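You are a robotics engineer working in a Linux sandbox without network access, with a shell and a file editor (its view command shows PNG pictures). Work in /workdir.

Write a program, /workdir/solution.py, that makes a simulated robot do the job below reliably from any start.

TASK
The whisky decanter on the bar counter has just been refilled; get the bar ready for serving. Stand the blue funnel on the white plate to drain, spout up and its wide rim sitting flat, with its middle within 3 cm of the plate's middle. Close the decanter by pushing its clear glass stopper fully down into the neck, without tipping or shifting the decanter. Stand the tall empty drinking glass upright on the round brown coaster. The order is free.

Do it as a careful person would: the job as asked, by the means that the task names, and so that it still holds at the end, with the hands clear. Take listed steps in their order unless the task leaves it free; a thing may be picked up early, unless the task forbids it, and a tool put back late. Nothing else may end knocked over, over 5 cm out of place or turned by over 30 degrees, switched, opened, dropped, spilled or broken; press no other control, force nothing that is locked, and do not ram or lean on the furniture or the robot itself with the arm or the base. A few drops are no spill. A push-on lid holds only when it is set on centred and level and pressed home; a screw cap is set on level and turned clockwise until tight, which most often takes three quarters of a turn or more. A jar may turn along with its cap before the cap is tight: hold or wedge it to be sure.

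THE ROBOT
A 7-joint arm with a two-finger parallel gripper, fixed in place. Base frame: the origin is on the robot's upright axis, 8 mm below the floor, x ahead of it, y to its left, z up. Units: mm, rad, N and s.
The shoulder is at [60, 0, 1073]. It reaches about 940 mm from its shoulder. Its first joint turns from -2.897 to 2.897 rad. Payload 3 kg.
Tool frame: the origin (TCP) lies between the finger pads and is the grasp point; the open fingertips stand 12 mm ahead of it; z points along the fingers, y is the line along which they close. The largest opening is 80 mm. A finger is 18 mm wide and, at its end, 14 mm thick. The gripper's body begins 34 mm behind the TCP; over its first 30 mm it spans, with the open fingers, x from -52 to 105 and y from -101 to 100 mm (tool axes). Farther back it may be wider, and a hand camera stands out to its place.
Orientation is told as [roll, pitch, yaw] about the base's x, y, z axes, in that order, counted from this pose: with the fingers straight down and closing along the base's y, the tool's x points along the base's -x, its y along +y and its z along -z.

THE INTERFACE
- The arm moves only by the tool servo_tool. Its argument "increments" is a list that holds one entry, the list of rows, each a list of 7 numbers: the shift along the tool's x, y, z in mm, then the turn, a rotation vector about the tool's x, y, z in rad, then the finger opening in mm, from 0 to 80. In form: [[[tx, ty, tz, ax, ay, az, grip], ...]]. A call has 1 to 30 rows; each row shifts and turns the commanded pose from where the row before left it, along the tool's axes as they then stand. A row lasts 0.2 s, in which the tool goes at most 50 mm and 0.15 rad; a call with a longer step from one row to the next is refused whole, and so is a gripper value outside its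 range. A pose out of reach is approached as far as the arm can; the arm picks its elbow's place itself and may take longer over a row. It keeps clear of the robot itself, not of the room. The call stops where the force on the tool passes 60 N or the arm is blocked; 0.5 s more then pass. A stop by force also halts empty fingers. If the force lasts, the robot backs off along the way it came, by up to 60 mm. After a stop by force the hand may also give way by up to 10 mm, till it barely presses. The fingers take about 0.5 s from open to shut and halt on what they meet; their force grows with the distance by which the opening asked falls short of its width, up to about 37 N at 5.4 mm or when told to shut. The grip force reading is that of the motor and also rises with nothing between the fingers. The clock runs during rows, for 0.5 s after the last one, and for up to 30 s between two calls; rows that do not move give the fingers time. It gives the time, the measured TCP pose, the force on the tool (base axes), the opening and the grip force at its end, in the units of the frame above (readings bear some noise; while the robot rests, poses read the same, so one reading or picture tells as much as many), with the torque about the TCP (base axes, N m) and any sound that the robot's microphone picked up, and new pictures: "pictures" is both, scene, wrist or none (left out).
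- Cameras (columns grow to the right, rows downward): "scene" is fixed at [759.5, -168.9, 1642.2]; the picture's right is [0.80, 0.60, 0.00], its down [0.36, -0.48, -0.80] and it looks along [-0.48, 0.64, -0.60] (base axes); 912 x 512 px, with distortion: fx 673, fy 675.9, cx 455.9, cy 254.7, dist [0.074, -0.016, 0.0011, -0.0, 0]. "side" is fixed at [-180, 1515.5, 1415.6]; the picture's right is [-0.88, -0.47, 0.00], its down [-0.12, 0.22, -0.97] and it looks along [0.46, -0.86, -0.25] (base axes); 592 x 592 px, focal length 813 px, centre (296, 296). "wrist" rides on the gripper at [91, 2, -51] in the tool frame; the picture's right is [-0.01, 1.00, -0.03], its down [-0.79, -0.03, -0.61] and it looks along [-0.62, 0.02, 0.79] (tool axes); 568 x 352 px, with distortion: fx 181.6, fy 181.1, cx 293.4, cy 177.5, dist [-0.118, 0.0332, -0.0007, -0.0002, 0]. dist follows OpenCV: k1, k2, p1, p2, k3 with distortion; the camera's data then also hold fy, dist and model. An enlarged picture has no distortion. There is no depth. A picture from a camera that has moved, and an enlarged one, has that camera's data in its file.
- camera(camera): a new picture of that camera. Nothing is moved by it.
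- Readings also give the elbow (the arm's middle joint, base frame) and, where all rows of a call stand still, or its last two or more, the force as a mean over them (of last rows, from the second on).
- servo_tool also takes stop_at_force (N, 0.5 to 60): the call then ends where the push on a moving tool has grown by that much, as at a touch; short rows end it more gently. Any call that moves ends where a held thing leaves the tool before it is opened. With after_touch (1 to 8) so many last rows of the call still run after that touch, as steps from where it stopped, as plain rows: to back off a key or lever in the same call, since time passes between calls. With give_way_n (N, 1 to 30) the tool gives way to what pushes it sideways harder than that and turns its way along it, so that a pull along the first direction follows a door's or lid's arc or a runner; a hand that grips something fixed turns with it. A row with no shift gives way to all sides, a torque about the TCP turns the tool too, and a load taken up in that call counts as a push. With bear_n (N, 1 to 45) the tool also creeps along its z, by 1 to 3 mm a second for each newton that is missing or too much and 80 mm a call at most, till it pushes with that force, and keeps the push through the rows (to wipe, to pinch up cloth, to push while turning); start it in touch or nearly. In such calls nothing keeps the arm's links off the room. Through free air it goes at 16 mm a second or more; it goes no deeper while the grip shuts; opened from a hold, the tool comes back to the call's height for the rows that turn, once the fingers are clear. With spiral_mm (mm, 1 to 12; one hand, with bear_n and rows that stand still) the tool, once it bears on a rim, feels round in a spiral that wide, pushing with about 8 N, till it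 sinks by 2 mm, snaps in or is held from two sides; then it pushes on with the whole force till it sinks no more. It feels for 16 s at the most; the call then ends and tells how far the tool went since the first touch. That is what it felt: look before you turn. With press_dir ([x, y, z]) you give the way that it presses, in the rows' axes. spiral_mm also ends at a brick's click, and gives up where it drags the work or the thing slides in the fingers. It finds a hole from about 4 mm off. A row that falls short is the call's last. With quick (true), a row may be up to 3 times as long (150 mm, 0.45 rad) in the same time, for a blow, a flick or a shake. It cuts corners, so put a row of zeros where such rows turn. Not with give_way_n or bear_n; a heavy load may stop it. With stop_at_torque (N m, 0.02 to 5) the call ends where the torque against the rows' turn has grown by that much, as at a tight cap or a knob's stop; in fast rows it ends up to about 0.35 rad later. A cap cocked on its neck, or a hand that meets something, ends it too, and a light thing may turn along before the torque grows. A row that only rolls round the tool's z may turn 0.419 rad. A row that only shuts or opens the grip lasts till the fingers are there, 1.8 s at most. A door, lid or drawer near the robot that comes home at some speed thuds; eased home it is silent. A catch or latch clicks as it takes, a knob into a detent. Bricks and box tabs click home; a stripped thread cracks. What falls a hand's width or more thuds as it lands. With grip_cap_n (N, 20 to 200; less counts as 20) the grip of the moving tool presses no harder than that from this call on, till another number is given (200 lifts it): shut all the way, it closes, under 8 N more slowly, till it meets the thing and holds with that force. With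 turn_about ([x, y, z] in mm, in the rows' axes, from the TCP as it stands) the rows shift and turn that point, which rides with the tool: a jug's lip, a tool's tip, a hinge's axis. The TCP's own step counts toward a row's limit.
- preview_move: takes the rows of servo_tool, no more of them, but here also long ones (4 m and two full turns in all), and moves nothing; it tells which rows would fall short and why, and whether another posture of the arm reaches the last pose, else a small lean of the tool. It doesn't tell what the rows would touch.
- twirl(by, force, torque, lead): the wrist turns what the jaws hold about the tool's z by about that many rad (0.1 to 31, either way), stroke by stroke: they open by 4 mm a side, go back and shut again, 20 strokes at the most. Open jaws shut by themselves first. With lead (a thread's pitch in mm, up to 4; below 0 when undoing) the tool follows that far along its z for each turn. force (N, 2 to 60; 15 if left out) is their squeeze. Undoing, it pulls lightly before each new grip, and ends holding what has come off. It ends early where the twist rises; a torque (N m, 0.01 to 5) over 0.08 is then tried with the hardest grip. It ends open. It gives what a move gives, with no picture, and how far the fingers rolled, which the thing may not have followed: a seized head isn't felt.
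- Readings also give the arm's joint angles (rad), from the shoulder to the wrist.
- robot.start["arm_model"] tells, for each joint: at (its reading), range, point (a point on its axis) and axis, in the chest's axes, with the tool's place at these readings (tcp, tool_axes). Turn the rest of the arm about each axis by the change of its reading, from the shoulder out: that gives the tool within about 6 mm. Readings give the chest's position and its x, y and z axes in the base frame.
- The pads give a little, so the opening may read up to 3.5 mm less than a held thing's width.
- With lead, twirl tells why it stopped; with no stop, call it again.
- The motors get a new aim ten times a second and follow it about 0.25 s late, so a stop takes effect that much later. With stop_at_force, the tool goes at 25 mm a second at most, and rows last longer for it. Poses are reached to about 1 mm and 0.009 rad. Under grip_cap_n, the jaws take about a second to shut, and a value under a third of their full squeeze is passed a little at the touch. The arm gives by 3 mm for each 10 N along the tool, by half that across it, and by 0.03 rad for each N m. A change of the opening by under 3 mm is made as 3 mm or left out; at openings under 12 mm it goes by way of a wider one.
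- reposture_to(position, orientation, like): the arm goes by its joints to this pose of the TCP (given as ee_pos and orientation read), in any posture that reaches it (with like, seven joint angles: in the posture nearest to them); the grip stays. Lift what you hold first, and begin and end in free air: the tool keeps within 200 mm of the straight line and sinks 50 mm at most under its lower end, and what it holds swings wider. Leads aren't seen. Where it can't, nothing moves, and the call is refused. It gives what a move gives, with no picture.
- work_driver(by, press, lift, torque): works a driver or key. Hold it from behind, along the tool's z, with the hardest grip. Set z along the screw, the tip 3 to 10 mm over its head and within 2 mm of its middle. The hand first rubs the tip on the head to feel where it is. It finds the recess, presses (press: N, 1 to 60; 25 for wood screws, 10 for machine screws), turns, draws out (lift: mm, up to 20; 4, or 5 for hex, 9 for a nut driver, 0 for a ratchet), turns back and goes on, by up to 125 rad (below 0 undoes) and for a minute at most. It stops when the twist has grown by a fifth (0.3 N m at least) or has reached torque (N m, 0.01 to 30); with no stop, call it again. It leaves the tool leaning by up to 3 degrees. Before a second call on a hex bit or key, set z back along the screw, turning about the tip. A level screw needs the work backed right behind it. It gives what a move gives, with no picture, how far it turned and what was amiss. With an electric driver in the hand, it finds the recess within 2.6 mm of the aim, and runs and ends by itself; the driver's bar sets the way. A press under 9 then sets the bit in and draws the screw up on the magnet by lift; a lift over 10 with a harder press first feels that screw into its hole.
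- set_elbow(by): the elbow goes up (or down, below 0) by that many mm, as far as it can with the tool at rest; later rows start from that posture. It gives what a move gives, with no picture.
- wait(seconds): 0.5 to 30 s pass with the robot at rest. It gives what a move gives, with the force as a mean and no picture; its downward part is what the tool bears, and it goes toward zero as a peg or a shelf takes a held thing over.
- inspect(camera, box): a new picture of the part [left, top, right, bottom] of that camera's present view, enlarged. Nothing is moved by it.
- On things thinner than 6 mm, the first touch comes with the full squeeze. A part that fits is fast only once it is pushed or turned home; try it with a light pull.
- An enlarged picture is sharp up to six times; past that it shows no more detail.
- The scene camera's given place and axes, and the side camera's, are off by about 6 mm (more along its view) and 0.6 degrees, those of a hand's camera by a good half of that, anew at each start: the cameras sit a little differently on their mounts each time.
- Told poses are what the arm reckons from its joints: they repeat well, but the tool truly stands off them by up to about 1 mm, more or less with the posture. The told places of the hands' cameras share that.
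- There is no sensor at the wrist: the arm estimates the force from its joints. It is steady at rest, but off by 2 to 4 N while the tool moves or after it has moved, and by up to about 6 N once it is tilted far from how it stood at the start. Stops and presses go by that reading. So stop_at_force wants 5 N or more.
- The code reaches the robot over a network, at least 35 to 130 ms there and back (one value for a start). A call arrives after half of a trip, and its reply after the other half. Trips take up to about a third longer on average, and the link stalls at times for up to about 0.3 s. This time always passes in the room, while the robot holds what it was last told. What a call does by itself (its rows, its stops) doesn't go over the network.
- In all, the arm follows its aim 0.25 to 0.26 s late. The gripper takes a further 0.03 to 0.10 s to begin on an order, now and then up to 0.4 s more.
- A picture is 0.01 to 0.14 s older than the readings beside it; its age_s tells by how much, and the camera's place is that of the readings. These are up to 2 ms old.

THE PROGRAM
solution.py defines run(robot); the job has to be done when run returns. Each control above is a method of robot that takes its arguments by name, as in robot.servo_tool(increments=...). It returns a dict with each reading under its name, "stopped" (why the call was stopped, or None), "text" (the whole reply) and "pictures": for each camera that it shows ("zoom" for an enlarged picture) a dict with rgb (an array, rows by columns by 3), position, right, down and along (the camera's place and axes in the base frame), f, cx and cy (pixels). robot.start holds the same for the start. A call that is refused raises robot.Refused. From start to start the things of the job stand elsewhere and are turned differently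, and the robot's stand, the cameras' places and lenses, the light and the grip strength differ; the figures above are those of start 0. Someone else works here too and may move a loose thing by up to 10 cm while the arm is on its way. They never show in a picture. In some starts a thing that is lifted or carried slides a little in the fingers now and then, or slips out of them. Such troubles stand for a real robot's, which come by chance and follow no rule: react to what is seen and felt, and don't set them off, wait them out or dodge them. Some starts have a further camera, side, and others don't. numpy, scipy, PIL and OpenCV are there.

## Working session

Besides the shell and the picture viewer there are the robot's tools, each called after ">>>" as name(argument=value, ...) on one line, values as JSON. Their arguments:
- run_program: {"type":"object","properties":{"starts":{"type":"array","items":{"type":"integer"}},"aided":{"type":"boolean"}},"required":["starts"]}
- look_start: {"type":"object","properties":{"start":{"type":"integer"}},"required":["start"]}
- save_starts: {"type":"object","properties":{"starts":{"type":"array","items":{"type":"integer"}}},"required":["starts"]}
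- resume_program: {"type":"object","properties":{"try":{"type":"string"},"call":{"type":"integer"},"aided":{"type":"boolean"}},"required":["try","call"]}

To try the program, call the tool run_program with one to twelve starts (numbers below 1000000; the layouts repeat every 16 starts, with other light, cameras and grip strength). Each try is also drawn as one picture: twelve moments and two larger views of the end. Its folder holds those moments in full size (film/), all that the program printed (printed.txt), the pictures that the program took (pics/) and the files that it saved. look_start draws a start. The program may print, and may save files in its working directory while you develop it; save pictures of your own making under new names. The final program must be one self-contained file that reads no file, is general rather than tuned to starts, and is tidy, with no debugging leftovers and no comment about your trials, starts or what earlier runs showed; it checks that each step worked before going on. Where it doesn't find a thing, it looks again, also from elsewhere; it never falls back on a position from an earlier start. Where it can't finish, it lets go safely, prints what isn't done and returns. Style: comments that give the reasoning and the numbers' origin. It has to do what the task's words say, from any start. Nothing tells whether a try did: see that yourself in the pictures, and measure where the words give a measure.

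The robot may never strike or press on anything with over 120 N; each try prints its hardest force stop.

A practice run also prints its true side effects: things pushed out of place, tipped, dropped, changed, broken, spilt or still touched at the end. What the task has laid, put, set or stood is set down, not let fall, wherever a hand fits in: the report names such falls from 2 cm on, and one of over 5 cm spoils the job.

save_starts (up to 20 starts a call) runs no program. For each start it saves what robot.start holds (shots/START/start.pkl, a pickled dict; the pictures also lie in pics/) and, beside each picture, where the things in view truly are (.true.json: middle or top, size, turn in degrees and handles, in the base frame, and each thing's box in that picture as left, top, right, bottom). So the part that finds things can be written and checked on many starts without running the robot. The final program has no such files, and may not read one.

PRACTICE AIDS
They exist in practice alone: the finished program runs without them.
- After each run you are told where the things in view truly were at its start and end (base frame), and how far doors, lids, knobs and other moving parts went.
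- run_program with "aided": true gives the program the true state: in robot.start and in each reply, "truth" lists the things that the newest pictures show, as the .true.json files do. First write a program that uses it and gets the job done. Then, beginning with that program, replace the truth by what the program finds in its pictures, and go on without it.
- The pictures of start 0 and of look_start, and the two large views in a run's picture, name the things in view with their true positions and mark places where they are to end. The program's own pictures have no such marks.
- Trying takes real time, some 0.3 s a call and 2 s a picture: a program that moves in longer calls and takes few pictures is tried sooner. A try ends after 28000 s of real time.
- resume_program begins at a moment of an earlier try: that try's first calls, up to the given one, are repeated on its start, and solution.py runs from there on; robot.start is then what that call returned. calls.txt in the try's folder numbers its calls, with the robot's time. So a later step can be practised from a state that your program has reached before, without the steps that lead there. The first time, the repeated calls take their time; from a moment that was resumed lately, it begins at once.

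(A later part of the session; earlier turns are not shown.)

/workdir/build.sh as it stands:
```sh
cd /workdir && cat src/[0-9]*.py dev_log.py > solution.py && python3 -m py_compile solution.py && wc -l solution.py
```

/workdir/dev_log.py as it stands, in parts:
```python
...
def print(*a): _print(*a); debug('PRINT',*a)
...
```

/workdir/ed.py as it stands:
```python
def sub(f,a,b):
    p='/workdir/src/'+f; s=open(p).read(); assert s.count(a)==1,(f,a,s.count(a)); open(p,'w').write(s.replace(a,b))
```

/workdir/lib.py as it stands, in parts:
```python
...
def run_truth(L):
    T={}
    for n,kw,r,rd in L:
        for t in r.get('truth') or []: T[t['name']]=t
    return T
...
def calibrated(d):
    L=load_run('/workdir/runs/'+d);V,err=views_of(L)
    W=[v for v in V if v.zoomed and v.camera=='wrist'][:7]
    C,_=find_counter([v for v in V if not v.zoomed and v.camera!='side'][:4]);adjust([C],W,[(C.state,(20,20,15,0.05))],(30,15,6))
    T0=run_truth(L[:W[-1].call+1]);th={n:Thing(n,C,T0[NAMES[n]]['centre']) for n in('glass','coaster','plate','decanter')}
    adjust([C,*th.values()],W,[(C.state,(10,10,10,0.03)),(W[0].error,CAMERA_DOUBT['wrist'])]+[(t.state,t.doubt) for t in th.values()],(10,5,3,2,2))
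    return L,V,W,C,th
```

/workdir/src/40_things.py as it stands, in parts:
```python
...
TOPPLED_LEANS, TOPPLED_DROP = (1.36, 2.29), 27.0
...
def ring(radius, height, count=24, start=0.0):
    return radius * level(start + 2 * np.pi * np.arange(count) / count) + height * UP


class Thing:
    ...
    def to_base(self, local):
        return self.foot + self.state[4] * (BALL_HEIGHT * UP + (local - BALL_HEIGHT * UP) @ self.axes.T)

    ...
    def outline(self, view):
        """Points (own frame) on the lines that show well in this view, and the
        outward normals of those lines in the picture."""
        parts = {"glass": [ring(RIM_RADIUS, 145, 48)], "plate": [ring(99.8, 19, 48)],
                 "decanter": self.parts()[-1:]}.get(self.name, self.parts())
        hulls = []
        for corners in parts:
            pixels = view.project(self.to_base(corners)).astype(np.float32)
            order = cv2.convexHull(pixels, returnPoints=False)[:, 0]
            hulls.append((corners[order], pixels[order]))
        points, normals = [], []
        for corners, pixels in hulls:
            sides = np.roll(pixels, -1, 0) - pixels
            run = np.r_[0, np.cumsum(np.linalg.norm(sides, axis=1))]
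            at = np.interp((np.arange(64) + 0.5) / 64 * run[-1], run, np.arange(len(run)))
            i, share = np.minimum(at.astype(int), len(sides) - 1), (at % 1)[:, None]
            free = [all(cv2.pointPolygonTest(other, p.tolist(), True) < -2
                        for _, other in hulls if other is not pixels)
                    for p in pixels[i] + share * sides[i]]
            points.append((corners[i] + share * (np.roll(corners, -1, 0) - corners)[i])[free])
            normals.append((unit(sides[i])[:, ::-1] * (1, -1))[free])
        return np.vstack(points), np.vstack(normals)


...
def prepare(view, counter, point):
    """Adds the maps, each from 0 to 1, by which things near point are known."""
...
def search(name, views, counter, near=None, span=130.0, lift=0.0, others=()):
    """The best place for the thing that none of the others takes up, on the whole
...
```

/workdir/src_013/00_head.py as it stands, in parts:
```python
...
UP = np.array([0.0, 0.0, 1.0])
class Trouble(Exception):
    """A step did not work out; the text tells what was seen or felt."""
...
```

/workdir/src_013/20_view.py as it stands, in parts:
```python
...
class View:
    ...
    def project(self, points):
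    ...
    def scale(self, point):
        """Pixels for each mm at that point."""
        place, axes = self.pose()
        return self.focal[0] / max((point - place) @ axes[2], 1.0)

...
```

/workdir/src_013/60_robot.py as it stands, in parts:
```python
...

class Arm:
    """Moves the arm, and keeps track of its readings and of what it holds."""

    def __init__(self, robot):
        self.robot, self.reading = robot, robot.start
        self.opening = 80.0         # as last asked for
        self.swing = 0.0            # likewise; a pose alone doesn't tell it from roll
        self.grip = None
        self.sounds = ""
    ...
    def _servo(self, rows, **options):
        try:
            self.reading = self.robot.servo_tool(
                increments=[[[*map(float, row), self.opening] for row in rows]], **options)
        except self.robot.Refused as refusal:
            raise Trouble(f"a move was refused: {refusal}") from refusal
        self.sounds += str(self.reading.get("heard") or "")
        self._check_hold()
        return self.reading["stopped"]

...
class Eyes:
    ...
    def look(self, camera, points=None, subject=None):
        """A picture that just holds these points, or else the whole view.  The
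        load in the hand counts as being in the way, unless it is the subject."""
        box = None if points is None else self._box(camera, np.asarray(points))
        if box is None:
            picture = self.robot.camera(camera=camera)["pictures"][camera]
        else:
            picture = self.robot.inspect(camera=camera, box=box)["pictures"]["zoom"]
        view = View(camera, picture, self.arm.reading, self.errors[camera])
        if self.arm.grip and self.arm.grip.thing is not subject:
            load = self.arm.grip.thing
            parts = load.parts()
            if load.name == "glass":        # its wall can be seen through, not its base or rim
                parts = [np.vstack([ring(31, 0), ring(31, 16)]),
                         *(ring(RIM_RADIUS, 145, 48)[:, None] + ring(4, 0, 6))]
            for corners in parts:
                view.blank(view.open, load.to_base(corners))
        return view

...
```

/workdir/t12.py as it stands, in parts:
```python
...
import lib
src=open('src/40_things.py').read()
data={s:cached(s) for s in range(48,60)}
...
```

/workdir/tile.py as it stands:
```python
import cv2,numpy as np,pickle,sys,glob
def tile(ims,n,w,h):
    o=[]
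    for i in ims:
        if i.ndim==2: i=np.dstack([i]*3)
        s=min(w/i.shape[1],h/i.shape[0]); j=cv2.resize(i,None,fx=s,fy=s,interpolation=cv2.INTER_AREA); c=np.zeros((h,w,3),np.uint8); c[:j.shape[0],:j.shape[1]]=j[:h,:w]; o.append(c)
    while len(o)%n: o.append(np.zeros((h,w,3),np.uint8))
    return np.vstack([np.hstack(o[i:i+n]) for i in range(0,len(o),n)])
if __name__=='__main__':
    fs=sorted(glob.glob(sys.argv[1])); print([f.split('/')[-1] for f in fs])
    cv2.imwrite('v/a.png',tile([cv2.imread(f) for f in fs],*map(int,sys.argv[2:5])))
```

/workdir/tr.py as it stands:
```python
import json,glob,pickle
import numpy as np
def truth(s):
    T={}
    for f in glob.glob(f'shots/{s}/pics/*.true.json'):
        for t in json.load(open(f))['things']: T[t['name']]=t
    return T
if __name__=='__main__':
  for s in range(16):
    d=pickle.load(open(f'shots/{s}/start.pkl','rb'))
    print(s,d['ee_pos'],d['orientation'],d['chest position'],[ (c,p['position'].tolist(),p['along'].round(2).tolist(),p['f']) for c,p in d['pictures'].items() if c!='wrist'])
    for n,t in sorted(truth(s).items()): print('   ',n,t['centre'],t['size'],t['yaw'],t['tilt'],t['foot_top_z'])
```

```bash
cd /workdir && cat src/70_bar.py src/80_jobs.py; cat dev_log.py
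```

```text
# ---------------------------------------------------------------- knowing the bar

TALLEST = 300.0     # a wine bottle: until it is seen, the top counts as full of them
FOUND = 0.27        # search scores lie above 0.4 on a thing and below 0.2 off it


class Bar:
    """What has been seen of the counter, and the looking that it takes."""

    def __init__(self, arm, eyes):
        self.arm, self.eyes = arm, eyes
        self.counter = self._find_counter()
        self.things = {}
        self.calibrated = False     # whether counter and cameras have been measured
        self.pressed = False        # whether the stopper has been pushed home
        self.clutter = TALLEST * (mesh(MAP_US, MAP_VS)[..., :2].min(-1) > 0)

    def space(self, *without):
        return Space(self.counter, self.clutter, [t for t in self.things.values() if t not in without])

    def _find_counter(self):
        """With the hand drawn in, pans its camera toward where the first pictures
        suggest the counter, and further each way if its outline isn't plain."""
        views = [view for camera, view in self.eyes.first.items() if camera != "side"]
        guess = find_counter(views)[0]
        square = guess.state[3] + np.pi / 2
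        middle = np.clip(bearing(guess.to_base([BAY_WIDTH / 2, 200, 0])), square - 0.3, square + 0.3)
        start = bearing(self.arm.tcp)
        middle = np.clip(middle, start - 1.2, start + 1.2)
        side = np.copysign(0.4, start - middle)
        for count, toward in enumerate((start, middle + side, middle - side, start - 2 * side, start + 2 * side)):
            # Beyond a bearing of 1.4 the forearm would near the post.
            stance = np.array([300, min(toward, 1.4), SHOULDER[2] + 190, 0, 0, 0, 0])
            with suppress(Trouble):         # a picture from short of there serves too
                if not self.arm.repose(stance):
                    self.arm.move(stance, 16)
            if count:
                views.append(self.eyes.look("wrist"))
            if count > 1:
                counter, score = find_counter(views)
                if score > 0.7:
                    return counter
        raise Trouble("the counter was not found")

    def _lookout(self, u, roll, space):
        """A stance for looking at the top from about u along its front edge.
        Under the hand the camera looks across the top, over it nearly down."""
        along, back, tilt = (x.ravel() for x in np.meshgrid(
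            np.arange(-150, 151, 30), np.arange(0, 121, 30), np.arange(0.15, 0.9, 0.1)))
        tcp = self.counter.to_base(np.stack([u + along, (90 if roll else -30) - back, 0 * back + TALLEST + 45], -1))
        sight = self.counter.to_base([350, 290, 0]) - tcp
        stances = stance_at(tcp, bearing(tcp) if roll else np.arctan2(sight[:, 1], sight[:, 0]), tilt, roll)
        stances[:, RADIAL] = stances[:, RADIAL].clip(300)
        stances[:, SWING] = stances[:, SWING].clip(-1.6, 1.6)
        cost = (space.risk(stances, self.arm.riders)[0] + (along**2 + back**2) / 200**2
                + 2 * (tilt - (0.85 if roll else 0.15)) ** 2)
        return stances[cost.argmin()]

    def survey(self):
        """Finds all that stands in the bay; while a thing is missing, from other places."""
        for aside in (0, 70, -70):
            self._interpret(self._tour(aside))
            if len(self.things) == len(PROFILES):
                self.calibrated = True
                return
        print("Not found:", ", ".join(name for name in PROFILES if name not in self.things))

    def _tour(self, aside):
        """Pictures of the whole bay: seven by the hand camera, one by each of the others."""
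        counter, space = self.counter, self.space()
        bay = counter.to_base([(u, v, w) for u in (-20, 780) for v, w in ((-20, 0), (WALL, 0), (450, 200))])
        rounds = [(0, (20, 240, 460, 700)), (-np.pi, (150, 450, 700))]
        views = []
        for roll, us in rounds[::1 if self.arm.stance[ROLL] > -np.pi / 2 else -1]:
            for u in us[::1 if counter.to_local(self.arm.tcp)[0] < 350 else -1]:
                self.arm.go(self._lookout(u + aside, roll, space), space)
                views.append(self.eyes.look("wrist", bay))
                if u == 20:         # from here the arm hides least
                    views += [self.eyes.look(camera, bay) for camera in self.eyes.fixed]
        return views

    def _interpret(self, views):
        counter, things = self.counter, {}
        wrist = [view for view in views if view.camera == "wrist"]

        def fit(reaches):
            unknowns = [(thing.state, thing.doubt) for thing in things.values()]
            if not self.calibrated:
                unknowns += [(counter.state, (10, 10, 10, 0.03)), (wrist[0].error, CAMERA_DOUBT["wrist"])]
            return adjust([counter, *things.values()], wrist, unknowns, reaches)

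        def find(names, pictures):
            for view in pictures:
                prepare(view, counter, counter.to_base([350, 250, 50]))
            for name in names:
                # A thing stands on the top, or else already in its place, or has toppled.
                finds = [search(name, pictures, counter, others=things.values())]
                if name in SEATS and SEATS[name][0] in things:
                    base = things[SEATS[name][0]]
                    thing, score = search(name, pictures, counter, base.foot, 0.4 * base.radius, SEATS[name][1])
                    finds.append((thing, 1.3 * score))
                if name == "stopper":
                    finds.append(search(name, pictures, counter, lift=-TOPPLED_DROP, others=things.values()))
                thing, score = max(finds, key=lambda found: found[1])
                debug(name, counter.to_local(thing.foot).round(), *[float(s) for t, s in finds])
                if score > FOUND:
                    things[name] = thing
                    if thing.state[2] < 0:
                        lay_over(thing, pictures)

        # The edges and the coloured things set the cameras right; only then do
        # the thin lines of the clear things agree between the pictures.
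        if not self.calibrated:
            adjust([counter], wrist, [(counter.state, (20, 20, 15, 0.05))], (30, 15, 6))
        find(("coaster", "plate", "funnel"), wrist)
        fit((10, 5, 3, 2))
        for view in views:
            if view.camera != "wrist" and not self.calibrated:
                adjust([counter, *things.values()], [view], [(view.error, CAMERA_DOUBT[view.camera])],
                       (35, 20, 10, 5, 3))
        find(("glass", "decanter", "stopper"), views)
        debug(np.round(fit((5, 3, 2, 2)), 2))
        if "funnel" in things:
            things["funnel"].state[3] = tab_direction(things["funnel"], wrist)
        debug_things(counter, things)
        self.things = things
        self.clutter = clutter_heights(views, counter, things.values())

    def _close_look(self, thing, shifts):
        """Which of these shifts the hand camera shows the thing to have; None if none."""
        heights = (max(thing.height - 80, -10) if thing.name != "decanter" else 180, thing.height + 10)
        corners = thing.to_base(np.vstack([ring(thing.radius + 12, h, 8) for h in heights]))
        view = self.eyes.look("wrist", np.vstack([corners + shifts[0], corners + shifts[-1]]), thing)
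        shift, score = best_shift(thing, view, shifts)
        debug("close", thing.name, float(score), shift)
        return shift if score > 0.33 else None      # about midway between chance and a faint outline

    def look_again(self, thing):
        """Checks from close by that the thing is still where it was, else finds it
        anew round about.  Gives how far its place had to be corrected."""
        before = thing.foot
        nearby = mesh(*[np.arange(-10, 10.1, 0.5)] * 2).reshape(-1, 3)
        shift = self._close_look(thing, nearby)
        if shift is not None and np.linalg.norm(shift) < 4:
            thing.state[:3] += shift / 2        # either measure is good to about 1 mm
        else:
            around = before + np.vstack([ring(170, 0, 8), ring(170, thing.height, 8)])
            views = [prepare(self.eyes.look(camera, around), self.counter, before)
                     for camera in ("wrist", *self.eyes.fixed)]
            found, score = search(thing.name, views, self.counter, before, lift=thing.state[2])
            debug("wide", thing.name, float(score), found.foot - before)
            shift = self._close_look(found, nearby) if score > FOUND else None
            if shift is None:
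                raise Trouble(f"the {thing.name} is no longer where it was")
            thing.state[:3] = found.state[:3] + shift
        return np.linalg.norm(thing.foot - before)

    def measure_slide(self):
        """Looks how far down the load has slid in the fingers, and allows for it."""
        grip = self.arm.grip
        shifts = mesh(np.arange(-2, 2.1, 0.5), np.arange(-25, 4, 0.5))[..., :2].reshape(-1, 2)
        shift = self._close_look(grip.thing, shifts @ [self.arm.axes[:, 1], UP])
        if shift is not None and shift[2] < -3:
            grip.slide(-shift[2])
            grip.thing.state[2] += shift[2]


# ---------------------------------------------------------------- the job

BUMP = 11       # N: safely more than the force reading wanders, which is 4 N either way


def seat_of(name, bar):
    """The middle of the place on which the thing's foot is to end."""
    base, height = SEATS[name]
    return bar.things[base].foot + height * bar.things[base].state[4] * UP


def in_sight(name, bar):
    return name in bar.things and SEATS[name][0] in bar.things


def on_seat(name, bar):
    """Within 17 mm the glass is wholly on the coaster.  The funnel's rim and tab
    stay off the slope of the plate only within 6 mm."""
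    if not in_sight(name, bar):
        return False
    middle = bar.things[name].to_base([TAB / 2 if name == "funnel" else 0, 0, 0])
    return np.linalg.norm((middle - seat_of(name, bar))[:2]) < (6 if name == "funnel" else 17)


def check_room(gap, name):
    if gap < -15:       # the clutter's map errs on the large side by about so much
        raise Trouble(f"there is no room for the hand at the {name}")


def grasp(name, arm, bar):
    """Hovers over the thing, makes sure of its place, comes down and takes hold."""
    thing = bar.things[name]
    for _ in range(4):
        space = bar.space(thing)
        grip = choose_grip(thing, seat_of(name, bar), space)
        _, gap, heading = grip.best_taking(space)
        debug("head", name, grip.tilt, grip.roll, gap, heading - bearing(thing.foot), *thing.lean)
        check_room(gap, name)
        arm.go(raised(grip.for_taking().stance(thing.foot, heading), grip.hover), bar.space())
        if bar.look_again(thing) < 10:
            break
    else:
        raise Trouble(f"the {name} does not stay put")
    grip.origin, grip.spin = grip.for_taking().stance(thing.foot, heading), thing.state[3] - heading
    arm.move(raised(grip.origin, grip.hover - 12))
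    arm.move(grip.origin, 5, stop_at_force=BUMP)
    arm.set_jaws(grip.width + 7)        # shutting from close by doesn't knock it
    arm.set_jaws(0)
    debug("gap", arm.gap, arm.force)
    if abs(arm.gap - grip.width) > 7:
        raise Trouble(f"the fingers shut to {arm.gap:.0f} mm, not on the {name}")
    arm.grip, grip.gap = grip, arm.gap


def bring_over(name, above, arm, bar):
    """Lifts the held thing, and carries it to so far above its seat."""
    grip, base = arm.grip, bar.things[SEATS[name][0]]

    def goal(heading):
        # The plate's flat well is only just wide enough for the funnel's rim and tab together.
        aside = (name == "funnel") * TAB / 2 * level(grip.spin + heading)
        return grip.stance(seat_of(name, bar) + above * UP - aside, heading)

    arm.move(raised(grip.origin, grip.hover - 17), 6)
    if grip.slid:
        arm.move(raised(arm.stance, grip.slid), 6)
    for _ in range(4):
        space = bar.space(grip.thing)
        _, gap, heading = grip.best_heading(seat_of(name, bar), space)
        debug("head", name, grip.tilt, grip.roll, gap, heading - bearing(base.foot))
        check_room(gap, base.name)
        path = space.route(arm.stance, goal(heading), arm.riders, carrying=True)
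        # The glass would hide the coaster, so it halts short for the look.
        way_left = np.linalg.norm(pose_of(path)[0] - pose_of(path[-1])[0], axis=1)
        halt = np.argmax(way_left <= (85 if name == "glass" else 0.1))
        arm.glide(path[:halt + 1], 14)
        if bar.look_again(base) < 10:
            return arm.glide([*path[halt:], goal(heading)], 14)
    raise Trouble(f"the {base.name} does not stay put")


def let_go(arm, grip):
    """Opens the fingers, first only just, and lifts them clear."""
    arm.set_jaws(min(arm.gap + 8, 80))
    arm.set_jaws(80)
    arm.move(raised(arm.stance, grip.hover))


def stand_on_seat(name, arm, bar):
    # The funnel clears the plate's 14 mm rim even if it slides to its spout's tip.
    above = 40 if name == "funnel" else 30
    grasp(name, arm, bar)
    bring_over(name, above, arm, bar)
    if not arm.feel_down(above + 15):
        raise Trouble(f"the {name} met nothing to stand on")
    debug("touch", bar.things[name].foot - seat_of(name, bar), arm.gap)
    let_go(arm, arm.grip)


def insert_stopper(arm, bar):
    stopper = arm.grip.thing
    stopper.state[5:] = 0       # however it lay, it is upright by the time it arrives
    bring_over("stopper", PLUG_LENGTH + SLIDE + 12, arm, bar)
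    seat, heading = seat_of("stopper", bar), arm.stance[BEARING] + arm.stance[SWING]
    bar.measure_slide()
    # A centred plug first touches 2 mm short of home; one that is over 3 mm off catches
    # in the mouth 9 mm short.  The camera errs most along its view, so that is searched first.
    entered = seat[2] + 5.5
    for offset in (np.zeros(3), *ring(3.5, 0, 4, heading)[[0, 2, 1, 3]]):
        arm.move(arm.grip.stance(seat + offset + (PLUG_LENGTH + 6) * UP, heading), 5, stop_at_force=BUMP)
        if not arm.feel_down(PLUG_LENGTH + 14):
            raise Trouble("the stopper met no neck")
        if stopper.foot[2] > entered:
            bar.measure_slide()
        debug("touch", stopper.foot - seat, arm.gap)
        if stopper.foot[2] <= entered:
            return
        arm.move(raised(arm.stance, 15), 5)
    raise Trouble("the stopper did not enter the neck")


def press_home(arm):
    """Pushes down in stages until the stopper snaps in, so no harder than it needs."""
    way = -UP @ arm.axes        # plumb, however the hand leans, or the decanter would tip
    for force in (15, 25, 35, 45):
        if "snap" not in arm.sounds:
            arm.stand(8, bear_n=force, press_dir=way.tolist())
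            debug("press", force, arm.tcp, arm.force, arm.gap, arm.sounds)
    if "snap" not in arm.sounds:
        # A fit takes up to 42 N and the force reading may be 6 N off; 2.5 mm add 8 N.
        arm.nudge(2.5 * way)
        debug("press", "more", arm.tcp, arm.force, arm.gap, arm.sounds)
    arm.stand(8, bear_n=3, press_dir=way.tolist())


def close_decanter(name, arm, bar):
    loose_in_neck, toppled = on_seat(name, bar), bar.things[name].lean[0] > 0
    arm.sounds = ""
    grasp(name, arm, bar)
    if not loose_in_neck:
        insert_stopper(arm, bar)
    if toppled:                 # the hand lies too flat to push
        let_go(arm, arm.grip)
        grasp(name, arm, bar)
    grip, arm.grip = arm.grip, None         # the neck has it now, and it is not to be lifted again
    press_home(arm)
    bar.pressed = "snap" in arm.sounds
    let_go(arm, grip)


JOBS = {"glass": stand_on_seat, "funnel": stand_on_seat, "stopper": close_decanter}
ATTEMPTS = 4        # for each job


def rise(by, arm, bar):
    """Lifts the hand by so much, or as far as the cabinet leaves room."""
    way = raised(arm.stance, np.linspace(0, by, 13)[:, None])
    gaps = Space(bar.counter, 0 * bar.clutter, []).risk(way, arm.riders)[1]
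    arm.move(way[gaps >= min(gaps[0], 12)][-1], 6)


def free_hand(arm, bar):
    """After trouble.  A load is set down where it came from, or failing that where it is."""
    grip = arm.grip
    if grip:
        with suppress(Trouble):
            rise(25, arm, bar)
            arm.go(raised(grip.origin, 30), bar.space(grip.thing))
    with suppress(Trouble):
        if arm.grip:
            arm.feel_down(max(grip.thing.state[2], 0) + 15)
            return let_go(arm, grip)
    with suppress(Trouble):
        if arm.gap > 3:         # fingers that are shut on nothing rise first, as they are
            arm.set_jaws(80)
        rise(50, arm, bar)
    arm.set_jaws(80)


def serve(arm, bar):
    """Surveys and works by turns, until a survey shows nothing more to try.
    Gives the jobs that are left."""
    tries, left = dict.fromkeys(JOBS, 0), list(JOBS)
    for _ in range(ATTEMPTS * len(JOBS) + 1):
        try:
            bar.survey()
            left = [name for name in JOBS if not on_seat(name, bar) or name == "stopper" and not bar.pressed]
            # A job that has failed twice gives way to the others.
            todo = sorted((name for name in left if tries[name] < ATTEMPTS), key=lambda name: tries[name] // 2)
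            todo = [name for name in todo if in_sight(name, bar)]
            if not todo:
                break
            for name in todo:
                tries[name] += 1
                JOBS[name](name, arm, bar)
        except Trouble as trouble:
            print(f"Looking again, because {trouble}.")
            free_hand(arm, bar)
    return left


def run(robot):
    arm, left = Arm(robot), list(JOBS)
    try:
        left = serve(arm, Bar(arm, Eyes(robot, arm)))
    except Trouble as trouble:
        print(f"Giving up, because {trouble}.")
    for name in left:
        print(f"Not done: the {name} is not in its place at the {SEATS[name][0]}.")
    if not left:
        print("The bar is ready.")


import pickle as _pickle, time as _time
_L=None;_out=[]
def debug(*a):
    _out.append('[%d] '%(len(_L.log)-1)+' '.join(('%.2f'%x if isinstance(x,float) else str(x)) for x in a).replace('array','').replace('np.float64','').replace('np.float32',''))
def debug_things(C,th):
    N={'funnel':'funnel','plate':'side plate','decanter':'crystal decanter','glass':'highball glass','coaster':'coaster','stopper':'decanter stopper'}
    T={t['name']:t for n,kw,r in _L.log for t in r.get('truth') or []};o=[]
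    for n,t in th.items():
        if N[n] in T: o.append(n[:2]+' %.1f'%np.linalg.norm((t.foot+(n=='funnel')*10*level(t.state[3])-T[N[n]]['centre'])[:2]))
    if o: debug('ERR dz %.1f'%(C.height-T['side plate']['foot_top_z'][0]),*o)
_print=print
def print(*a): _print(*a); debug('PRINT',*a)
class _Logged:
    def __init__(s,robot):
        s._r=robot; s.Refused=robot.Refused; s.start=robot.start; s.log=[]; s._add('start',{},robot.start)
    def _add(s,name,kw,r):
        r=dict(r); r['pictures']={c:{k:v for k,v in p.items() if k!='rgb'} for c,p in (r.get('pictures') or {}).items()}
        s.log.append((name,kw,r))
    def __getattr__(s,name):
        f=getattr(s._r,name)
        def call(**kw):
            try: r=f(**kw)
            except s.Refused as e: debug('REFUSED',name,str(e)[:60],np.array(kw.get('like',0))); raise
            s._add(name,kw,r)
            if r.get('stopped') or r.get('heard'): debug('  !',str(r.get('stopped'))[:50],'| heard:',r.get('heard'))
            return r
        return call
_run=run
def run(robot):
    global _L
    _L=_Logged(robot); t=_time.process_time(); _out.clear()
    np.set_printoptions(precision=1,suppress=True,linewidth=200)
    try: _run(_L)
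    finally:
        _pickle.dump(_L.log,open('log.pkl','wb')); debug('cpu',round(_time.process_time()-t)); open('debug.txt','w').write('\n'.join(_out)+'\n')
```

```bash
cd /workdir && cat dev_topple.py && cat st.py && python3 st.py 015 | cut -c1-170 | head -220
```

```text
# ---- practice only: topple the stopper, then do its job alone
_serve=serve
def serve(arm,bar):
    for k in('glass','funnel'): JOBS.pop(k,None)
    bar.survey(); grasp('stopper',arm,bar); g=arm.grip
    a=float(arm.robot.start['ee_pos'][0])*7.3%6.283; debug('topple',a)
    s=raised(arm.stance,5); s[TILT]+=0.24*np.cos(a); s[LEAN]+=0.24*np.sin(a); arm.move(s,6)
    arm.set_jaws(80); arm.move(raised(g.origin,60)); arm.robot.wait(seconds=5)
    return _serve(arm,bar)
import sys,glob,pickle,re,numpy as np
for d in sorted(glob.glob(f'runs/{sys.argv[1]}*')):
    L=pickle.load(open(d+'/log.pkl','rb'));print('==',d[5:]);on=False;last=None
    for l in open(d+'/debug.txt'):
        on|='topple' in l
        if on and re.search('stopper|touch|press|topple|close dec',l):
            i=int(l[1:l.index(']')]);T=[t for n,kw,r in L[:i+1] for t in r.get('truth') or [] if t['name']=='decanter stopper'][-1];s=str([int(x) for x in T['centre']])+' t%s'%T['tilt']
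            print(re.sub(r'\s+',' ',l)[:90].replace('PRINT Looking again, because','!!'),'|',s if s!=last else '');last=s
== 015_start76
[32] topple 1.89  | [683, -2, 961] t0
[57] stopper [608. 341. -27.] 0.23 0.11 0.65  | [790, -85, 945] t78
[57] head stopper 0.75 0 19.90 -2.38 1.37 -2.51  | 
[60] close stopper 0.33 [ 1.5 -1.5 0. ]  | 
[65] head stopper 0.75 0 27.97 0.00  | [790, -85, 984] t78
[72] close decanter 0.51 [ 0. -1.5 0. ]  | [532, -52, 1192] t2
[74] close stopper 0.34 [ 0.1 1. -1. ]  | [533, -52, 1192] t2
[77] touch [ 0.2 -0. 1.9] 47.30  | [533, -52, 1148] t2
[80] head stopper 0.10 0 24.61 0.24 0.00 -0.00  | [534, -52, 1147] t0
[83] close stopper 0.64 [0.5 1.5 0. ]  | 
[88] press 15 [ 534. -52. 1157.7] [-1. 0.2 16.1] 47.90  | 
[89] press 25 [ 534.2 -51.8 1156.7] [ 0. 1.8 25.1] 47.90 snap  | [534, -52, 1146] t0
[114] stopper [565. 95. 185.] 0.14 0.50 0.19  | 
== 015_start80
[34] topple 4.91  | [509, 355, 960] t0
[61] stopper [517. 184. -27.] 0.22 0.12 0.71  | [503, 328, 944] t78
== 015_start82
[32] topple 0.12  | [553, 424, 950] t0
[59] stopper [437. 210. -27.] 0.23 0.13 0.37  | [474, 463, 950] t178
[59] head stopper 1.25 0 -18.61 1.80 1.39 2.64  | 
[59] !! there is no room for the hand at the stopper.  | 
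[82] stopper [436. 210. -27.] 0.23 0.12 0.37  | 
[82] head stopper 1.20 -3.14 12.59 -2.44 1.39 -1.59  | 
[85] close stopper 0.37 [1.5 8.5 0. ]  | 
[88] wide stopper 0.41 [-2. 0. 0.]  | 
[89] close stopper 0.25 [6. 9.5 0. ]  | 
[89] !! the stopper is no longer where it was.  | 
[115] stopper [437. 210. -27.] 0.24 0.13 0.36  | 
[115] head stopper 1.20 -3.14 20.48 -2.26 1.38 -1.42  | 
[119] close stopper 0.34 [ 0. -1. 0.]  | 
[146] stopper [436. 210. -27.] 0.24 0.12 0.37  | [473, 463, 950] t180
[146] head stopper 1.25 0 -13.69 1.77 1.36 2.61  | 
[149] close stopper 0.23 [-5.5 3. 0. ]  | 
[152] wide stopper 0.52 [ 1. -1. 0.]  | 
[153] close stopper 0.36 [-7.5 4.5 0. ]  | 
[179] stopper [436. 210. -27.] 0.23 0.12 0.37  | 
[179] PRINT Not done: the stopper is not in its place at the decanter.  | 
== 015_start83
[34] topple 0.53  | [576, 369, 951] t0
[60] stopper [586. 163. -27.] 0.25 0.11 0.44  | [557, 256, 946] t131
[60] head stopper 1.25 0 5.11 1.46 2.27 1.95  | 
[64] close stopper 0.42 [ 0. -1. 0.]  | 
[69] head stopper 1.25 0 27.76 1.36  | [557, 256, 984] t132
[76] close decanter 0.37 [-4.5 9.5 0. ]  | [498, 170, 1179] t1
[80] close decanter 0.00 [-10. -10. 0.]  | 
[115] stopper [588. 160. -27.] 0.24 0.10 0.40  | [554, 255, 946] t131
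[115] head stopper 1.20 0 -2.03 1.39 2.24 1.88  | 
[119] close stopper 0.42 [0. 0. 0.]  | 
[124] head stopper 1.20 0 27.28 1.60  | [554, 254, 985] t131
[131] close decanter 0.49 [-4. 8.5 0. ]  | [499, 170, 1179] t3
[135] close decanter 0.00 [-10. -10. 0.]  | 
[171] stopper [588. 160. -27.] 0.23 0.10 0.42  | [555, 253, 946] t131
[171] head stopper 1.25 0 7.25 1.40 2.21 1.90  | 
[175] close stopper 0.38 [ 2. -2.5 0. ]  | 
[180] head stopper 1.25 0 28.58 1.36  | [554, 253, 984] t131
[187] close decanter 0.41 [-4.5 9.5 0. ]  | [498, 172, 1179] t5
[191] close decanter 0.00 [-10. -10. 0.]  | 
[225] stopper [581. 158. -27.] 0.23 0.10 0.40  | [554, 252, 946] t131
[225] head stopper 1.25 0 6.99 1.42 2.22 1.92  | 
[229] close stopper 0.39 [ 1.5 -2. 0. ]  | 
[234] head stopper 1.25 0 28.41 1.36  | [553, 251, 985] t131
[241] close decanter 0.33 [-5. 10. 0.]  | [499, 171, 1179] t4
[245] close decanter 0.00 [-10. -10. 0.]  | 
[280] stopper [580. 157. -27.] 0.23 0.11 0.40  | [553, 252, 946] t131
[280] PRINT Not done: the stopper is not in its place at the decanter.  | 
== 015_start87
[34] topple 1.75  | [565, 380, 944] t0
[61] stopper [654. 211. -27.] 0.25 0.13 0.43  | [628, 244, 927] t78
[61] head stopper 0.55 0 -4.70 -1.46 1.31 -1.03  | 
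[64] close stopper 0.22 [0. 1. 0.]  | 
[67] wide stopper 0.76 [-1. -2. 0.]  | 
[68] close stopper 0.41 [1. 2.5 0. ]  | 
[73] head stopper 0.55 0 29.23 0.00  | [628, 244, 966] t77
[79] close decanter 0.46 [-4.5 6.5 0. ]  | [530, 222, 1203] t150
[83] close decanter 0.52 [ 0.5 -0.5 0. ]  | 
[85] close stopper 0.25 [ 0.2 -0.5 1.5]  | [526, 228, 1204] t150
[87] !! the stopper met no neck.  | [526, 228, 1143] t150
[119] stopper [653. 214. -27.] 0.25 0.14 0.49  | [631, 246, 927] t78
[119] head stopper 0.70 0 -999.00 2.86 2.20 -2.99  | 
[119] !! there is no room for the hand at the stopper.  | 
[143] stopper [653. 214. -27.] 0.25 0.15 0.48  | 
[143] head stopper 0.70 0 -999.00 2.86 2.15 -2.99  | 
[143] !! there is no room for the hand at the stopper.  | 
[166] stopper [653. 214. -27.] 0.27 0.14 0.46  | 
[166] head stopper 0.70 0 -999.00 2.86 2.18 -2.99  | 
[166] !! there is no room for the hand at the stopper.  | 
[190] stopper [652. 215. -27.] 0.26 0.14 0.46  | 
[190] PRINT Not done: the stopper is not in its place at the decanter.  | 
== 015_start88
[35] topple 3.03  | [472, 458, 954] t0
[62] stopper [421. 349. -27.] 0.22 0.12 0.49  | [476, 610, 938] t78
[62] head stopper 0.55 0 -17.20 -2.58 1.33 -1.62  | 
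[62] !! there is no room for the hand at the stopper.  | 
[86] stopper [421. 349. -27.] 0.24 0.12 0.48  | 
[86] head stopper 0.55 0 -16.89 -2.59 1.34 -1.63  | 
[86] !! there is no room for the hand at the stopper.  | 
[110] stopper [421. 349. -27.] 0.23 0.12 0.51  | 
[110] head stopper 0.55 0 -16.66 -2.58 1.31 -1.62  | 
[110] !! there is no room for the hand at the stopper.  | 
[133] stopper [421. 349. -27.] 0.22 0.12 0.52  | 
[133] head stopper 0.60 0 -16.65 -2.58 1.36 -1.62  | 
[133] !! there is no room for the hand at the stopper.  | 
[157] stopper [421. 349. -27.] 0.22 0.12 0.51  | 
[157] PRINT Not done: the stopper is not in its place at the decanter.  | 
```

```bash
cd /workdir && sh build.sh && cat t26.py lib.py && tail -12 runs/015_start80/printed.txt
```

```text
1594 solution.py
from lib import *
for d,e,st,cs,vd,T in pickle.load(open('cache/lying.pkl','rb')):
    V=[View.__new__(View) for v in vd];[v.__dict__.update(x) for v,x in zip(V,vd)];W=[v for v in V if v.camera=='wrist']
    C=Counter(cs);s,_=search('stopper',V,C,np.array(T['centre']),30,-29);t=time.time();lay_over(s,V);t=time.time()-t;l0=np.array(s.lean);f0=s.foot
    adjust([s],W,[(s.state,s.doubt)],(5,3,2,2));dv=s.foot+52*UP-T['centre']
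    print(f"{d[4:]} {e} true {np.radians(T['tilt']):.2f} {np.arctan2(dv[1],dv[0]):.2f} |",l0,np.array(s.lean),s.foot-f0,s.to_base([0,0,38])-T['centre'],round(t,1))
import glob,pickle,time,sys
for f in sorted(glob.glob('/workdir/src/[0-9]*.py')): exec(compile(open(f).read(),f,'exec'))
from tile import tile
from tr import truth
np.set_printoptions(precision=2,suppress=True,linewidth=200)
def load(s): return pickle.load(open(f'/workdir/shots/{s}/start.pkl','rb'))
def load_run(d):
    """log with pictures put back; entries (name, kwargs, reply, last reading)"""
    L=pickle.load(open(d+'/log.pkl','rb')); files={}
    for f in sorted(glob.glob(d+'/pics/*.png')): files.setdefault(f.split('_')[-1][:-4],[]).append(f)
    out=[];rd=None
    for n,kw,r in L:
        if 'joint angles' in r: rd=r
        for c,p in r['pictures'].items(): p['rgb']=cv2.imread(files[c].pop(0))[...,::-1].copy()
        out.append((n,kw,r,rd))
    return out
def views_of(L,err=None):
    err=err or {c:np.zeros(6) for c in('wrist','scene','side')};V=[]
    for i,(n,kw,r,rd) in enumerate(L):
        for c,p in r['pictures'].items():
            cam=kw.get('camera',c);v=View(cam,p,rd,err[cam]);v.zoomed=c=='zoom';v.call=i;v.reading=rd;v.truth=r.get('truth');V.append(v)
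    return V,err
def run_truth(L):
    T={}
    for n,kw,r,rd in L:
        for t in r.get('truth') or []: T[t['name']]=t
    return T
NAMES={'funnel':'funnel','plate':'side plate','decanter':'crystal decanter','glass':'highball glass','coaster':'coaster','stopper':'decanter stopper'}
def cached(s,run='007'):
    err,cs,ts=pickle.load(open(f'/workdir/cache/{s}.pkl','rb'))
    L=load_run(f'/workdir/runs/{run}_start{s}');V,err=views_of(L,err);T=run_truth(L);C=Counter(cs);th={}
    for n,st in ts.items(): th[n]=Thing(n,C,st); th[n].state[:]=st
    Z=[v for v in V if v.zoomed]
    for v in Z: prepare(v,C,C.to_base([350,250,50]))
    return Z,C,th,T
def calibrated(d):
    L=load_run('/workdir/runs/'+d);V,err=views_of(L)
    W=[v for v in V if v.zoomed and v.camera=='wrist'][:7]
    C,_=find_counter([v for v in V if not v.zoomed and v.camera!='side'][:4]);adjust([C],W,[(C.state,(20,20,15,0.05))],(30,15,6))
    T0=run_truth(L[:W[-1].call+1]);th={n:Thing(n,C,T0[NAMES[n]]['centre']) for n in('glass','coaster','plate','decanter')}
    adjust([C,*th.values()],W,[(C.state,(10,10,10,0.03)),(W[0].error,CAMERA_DOUBT['wrist'])]+[(t.state,t.doubt) for t in th.values()],(10,5,3,2,2))
    return L,V,W,C,th
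    ~~~~~~~~^^^^^^^^^^^^^^^^^
  File "solution.py", line 720, in lay_over
    stopper.state[5:] = max(np.vstack([ring(lean, 0, 36) for lean in TOPPLED_LEANS])[:, :2], key=match)
                        ~~~^^^^^^^^^^^^^^^^^^^^^^^^^^^^^^^^^^^^^^^^^^^^^^^^^^^^^^^^^^^^^^^^^^^^^^^^^^^^
  File "solution.py", line 716, in match
    strength, along, _, heights = edge_match(stopper, view, shifts)
                                  ~~~~~~~~~~^^^^^^^^^^^^^^^^^^^^^^^
  File "solution.py", line 691, in edge_match
    slope = blur * np.dstack(np.gradient(cv2.GaussianBlur(view.grey, (0, 0), blur))[::-1])
                                         ~~~~~~~~~~~~~~~~^^^^^^^^^^^^^^^^^^^^^^^^^
cv2.error: OpenCV(4.12.0) /io/opencv/modules/imgproc/src/smooth.dispatch.cpp:293: error: (-215:Assertion failed) ksize.width > 0 && ksize.width % 2 == 1 && ksize.height > 0 && ksize.height % 2 == 1 in function 'createGaussianKernels'
```

```bash
cd /workdir && tail -5 runs/015_start80/debug.txt; cat > t27.py <<'E'
from lib import *
L,V,W,C,th=calibrated('015_start80')
Z=[v for v in V if v.zoomed][-9:]
T=run_truth(L);print(T['decanter stopper'])
for v in Z: prepare(v,C,C.to_base([350,250,50]))
s,sc=search('stopper',Z,C,lift=-27,others=th.values());print(s.foot,sc)
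for v in Z:
    n=[]
    for lean in np.vstack([ring(lean, 0, 36) for lean in TOPPLED_LEANS])[:, :2]:
        s.state[5:]=lean; n.append(len(s.outline(v)[0]))
    print(v.camera,v.call,min(n),max(n),v.project(s.foot+52*UP),v.scale(s.foot),v.size)
E
python3 t27.py
```

```text
[61] funnel [400.  67.   0.] 0.65 0.01
[61] glass [339. 311.   0.] 0.78 0.02
[61] decanter [581.  65.   0.] 0.89
[61] stopper [517. 184. -27.] 0.22 0.12 0.71
[61] cpu 23
{'name': 'decanter stopper', 'centre': [503.0, 328.0, 944.0], 'size': [48.0, 48.0, 76.0], 'yaw': -62.0, 'tilt': 78, 'foot_top_z': [911.0, 977.0]}
[495.41 333.94 895.94] 0.6983773708343506
wrist 42 0 103 [310.46 197.89] 0.378949709688695 [568 351]
wrist 44 30 109 [227.51 185.22] 0.46068440430188984 [568 351]
wrist 47 13 104 [231.02 223.79] 0.359873203961799 [568 351]
wrist 49 29 103 [206.97 232.08] 0.34322596203915734 [568 351]
scene 50 37 111 [536.32 209.11] 0.5581533646638273 [912 514]
side 51 37 114 [358.97 212.09] 0.6853958345637393 [592 592]
wrist 54 21 119 [430.39 281.13] 0.3489042462793663 [568 351]
wrist 59 64 108 [365.02 233.96] 0.42662586244160255 [568 351]
wrist 61 33 101 [227.78 214.55] 0.3156424588126021 [568 351]
```

```bash
cd /workdir && python3 - <<'E'
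from ed import sub
sub('40_things.py','''        points, normals = [], []
        for corners, pixels in hulls:''','''        # Where two parts meet, or one covers the other, there is no outline.
        margin = min(1.5 * view.scale(self.foot), 2)
        points, normals = [], []
        for corners, pixels in hulls:''')
sub('40_things.py','p.tolist(), True) < -2','p.tolist(), True) < -margin')
sub('60_robot.py','''        try:
            self.reading = self.robot.servo_tool(
                increments=[[[*map(float, row), self.opening] for row in rows]], **options)
        except self.robot.Refused as refusal:
            raise Trouble(f"a move was refused: {refusal}") from refusal
''','''        self.reading = ask(self.robot, "servo_tool", **options,
                           increments=[[[*map(float, row), self.opening] for row in rows]])
''')
sub('60_robot.py','''class Arm:''','''def ask(robot, control, **arguments):
    """Calls one of the robot's controls; a refusal counts as trouble."""
    try:
        return getattr(robot, control)(**arguments)
    except robot.Refused as refusal:
        raise Trouble(f"{control} was refused: {refusal}") from refusal


class Arm:''')
sub('60_robot.py','self.robot.camera(camera=camera)','ask(self.robot, "camera", camera=camera)')
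sub('60_robot.py','self.robot.inspect(camera=camera, box=box)','ask(self.robot, "inspect", camera=camera, box=box)')
E
sh build.sh; cat rep.py scores.py
```

```text
1601 solution.py
"""compact report of runs: python3 rep.py 010 [-v]"""
import sys,glob,pickle,re,numpy as np
for d in sorted(glob.glob(f'runs/{sys.argv[1]}*'),key=lambda d:(d[5:8],int(d.split('start')[1]))):
    try: L=pickle.load(open(d+'/log.pkl','rb'));D=open(d+'/debug.txt').read().splitlines()
    except Exception: print(d,'no log');continue
    T={};T0={}
    for n,kw,r in L:
        for t in r.get('truth') or []:
            if 'centre' in t: T[t['name']]=t;T0.setdefault(t['name'],t)
    s=d[5:]
    if 'decanter stopper' in T:
        for a,b in(('highball glass','coaster'),('funnel','side plate'),('decanter stopper','crystal decanter')):
            e=np.subtract(T[a]['centre'],T[b]['centre']);s+=f" | {a[-7:]} {np.hypot(*e[:2]):.0f} z{e[2]:.0f} t{T[a]['tilt']}"
        s+=' moved '+str([(n[-8:],int(m)) for n in T if n not in('highball glass','funnel','decanter stopper') and (m:=np.linalg.norm(np.subtract(T[n]['centre'],T0[n]['centre'])))>1.5])
    print(s)
    keep=[l for l in D if (re.search(sys.argv[2],l) if len(sys.argv)>2 else re.search('PRINT|wide|REFUSED',l)) and 'force on the tool changed b | heard: None' not in l]
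    print('    '+'; '.join(re.sub(r'\s+',' ',l) for l in keep))
import sys,glob,re,collections,numpy as np
S=collections.defaultdict(list)
for a in sys.argv[1:]:
  for f in glob.glob(f'runs/{a}*/debug.txt'):
    for l in open(f):
        m=re.match(r'\[\d+\] (\w+) \[.*\] ([\d. ]+)$',l)
        if m and m[1] not in('touch',):
            v=[float(x) for x in m[2].split()];S[m[1]+(' seated' if len(v)>1 and v[1]>v[0] else '')].append((max(v),f[14:-10]))
            if len(v)>1: S[m[1]+' other/best'].append((-round(min(v)/max(v),2),f[14:-10]))
        m=re.match(r'\[\d+\] (close \w+) ([\d.]+)',l)
        if m: S[m[1]].append((float(m[2]),f[14:-10]))
        m=re.match(r'\[\d+\] (head \w+) \S+ \S+ (\S+)',l)
        if m: S[m[1]].append((float(m[2]),f[14:-10]))
for k in sorted(S): v=sorted(S[k]);print(k,len(v),'med',v[len(v)//2][0],*['%s@%s'%x for x in v[:4]])
```

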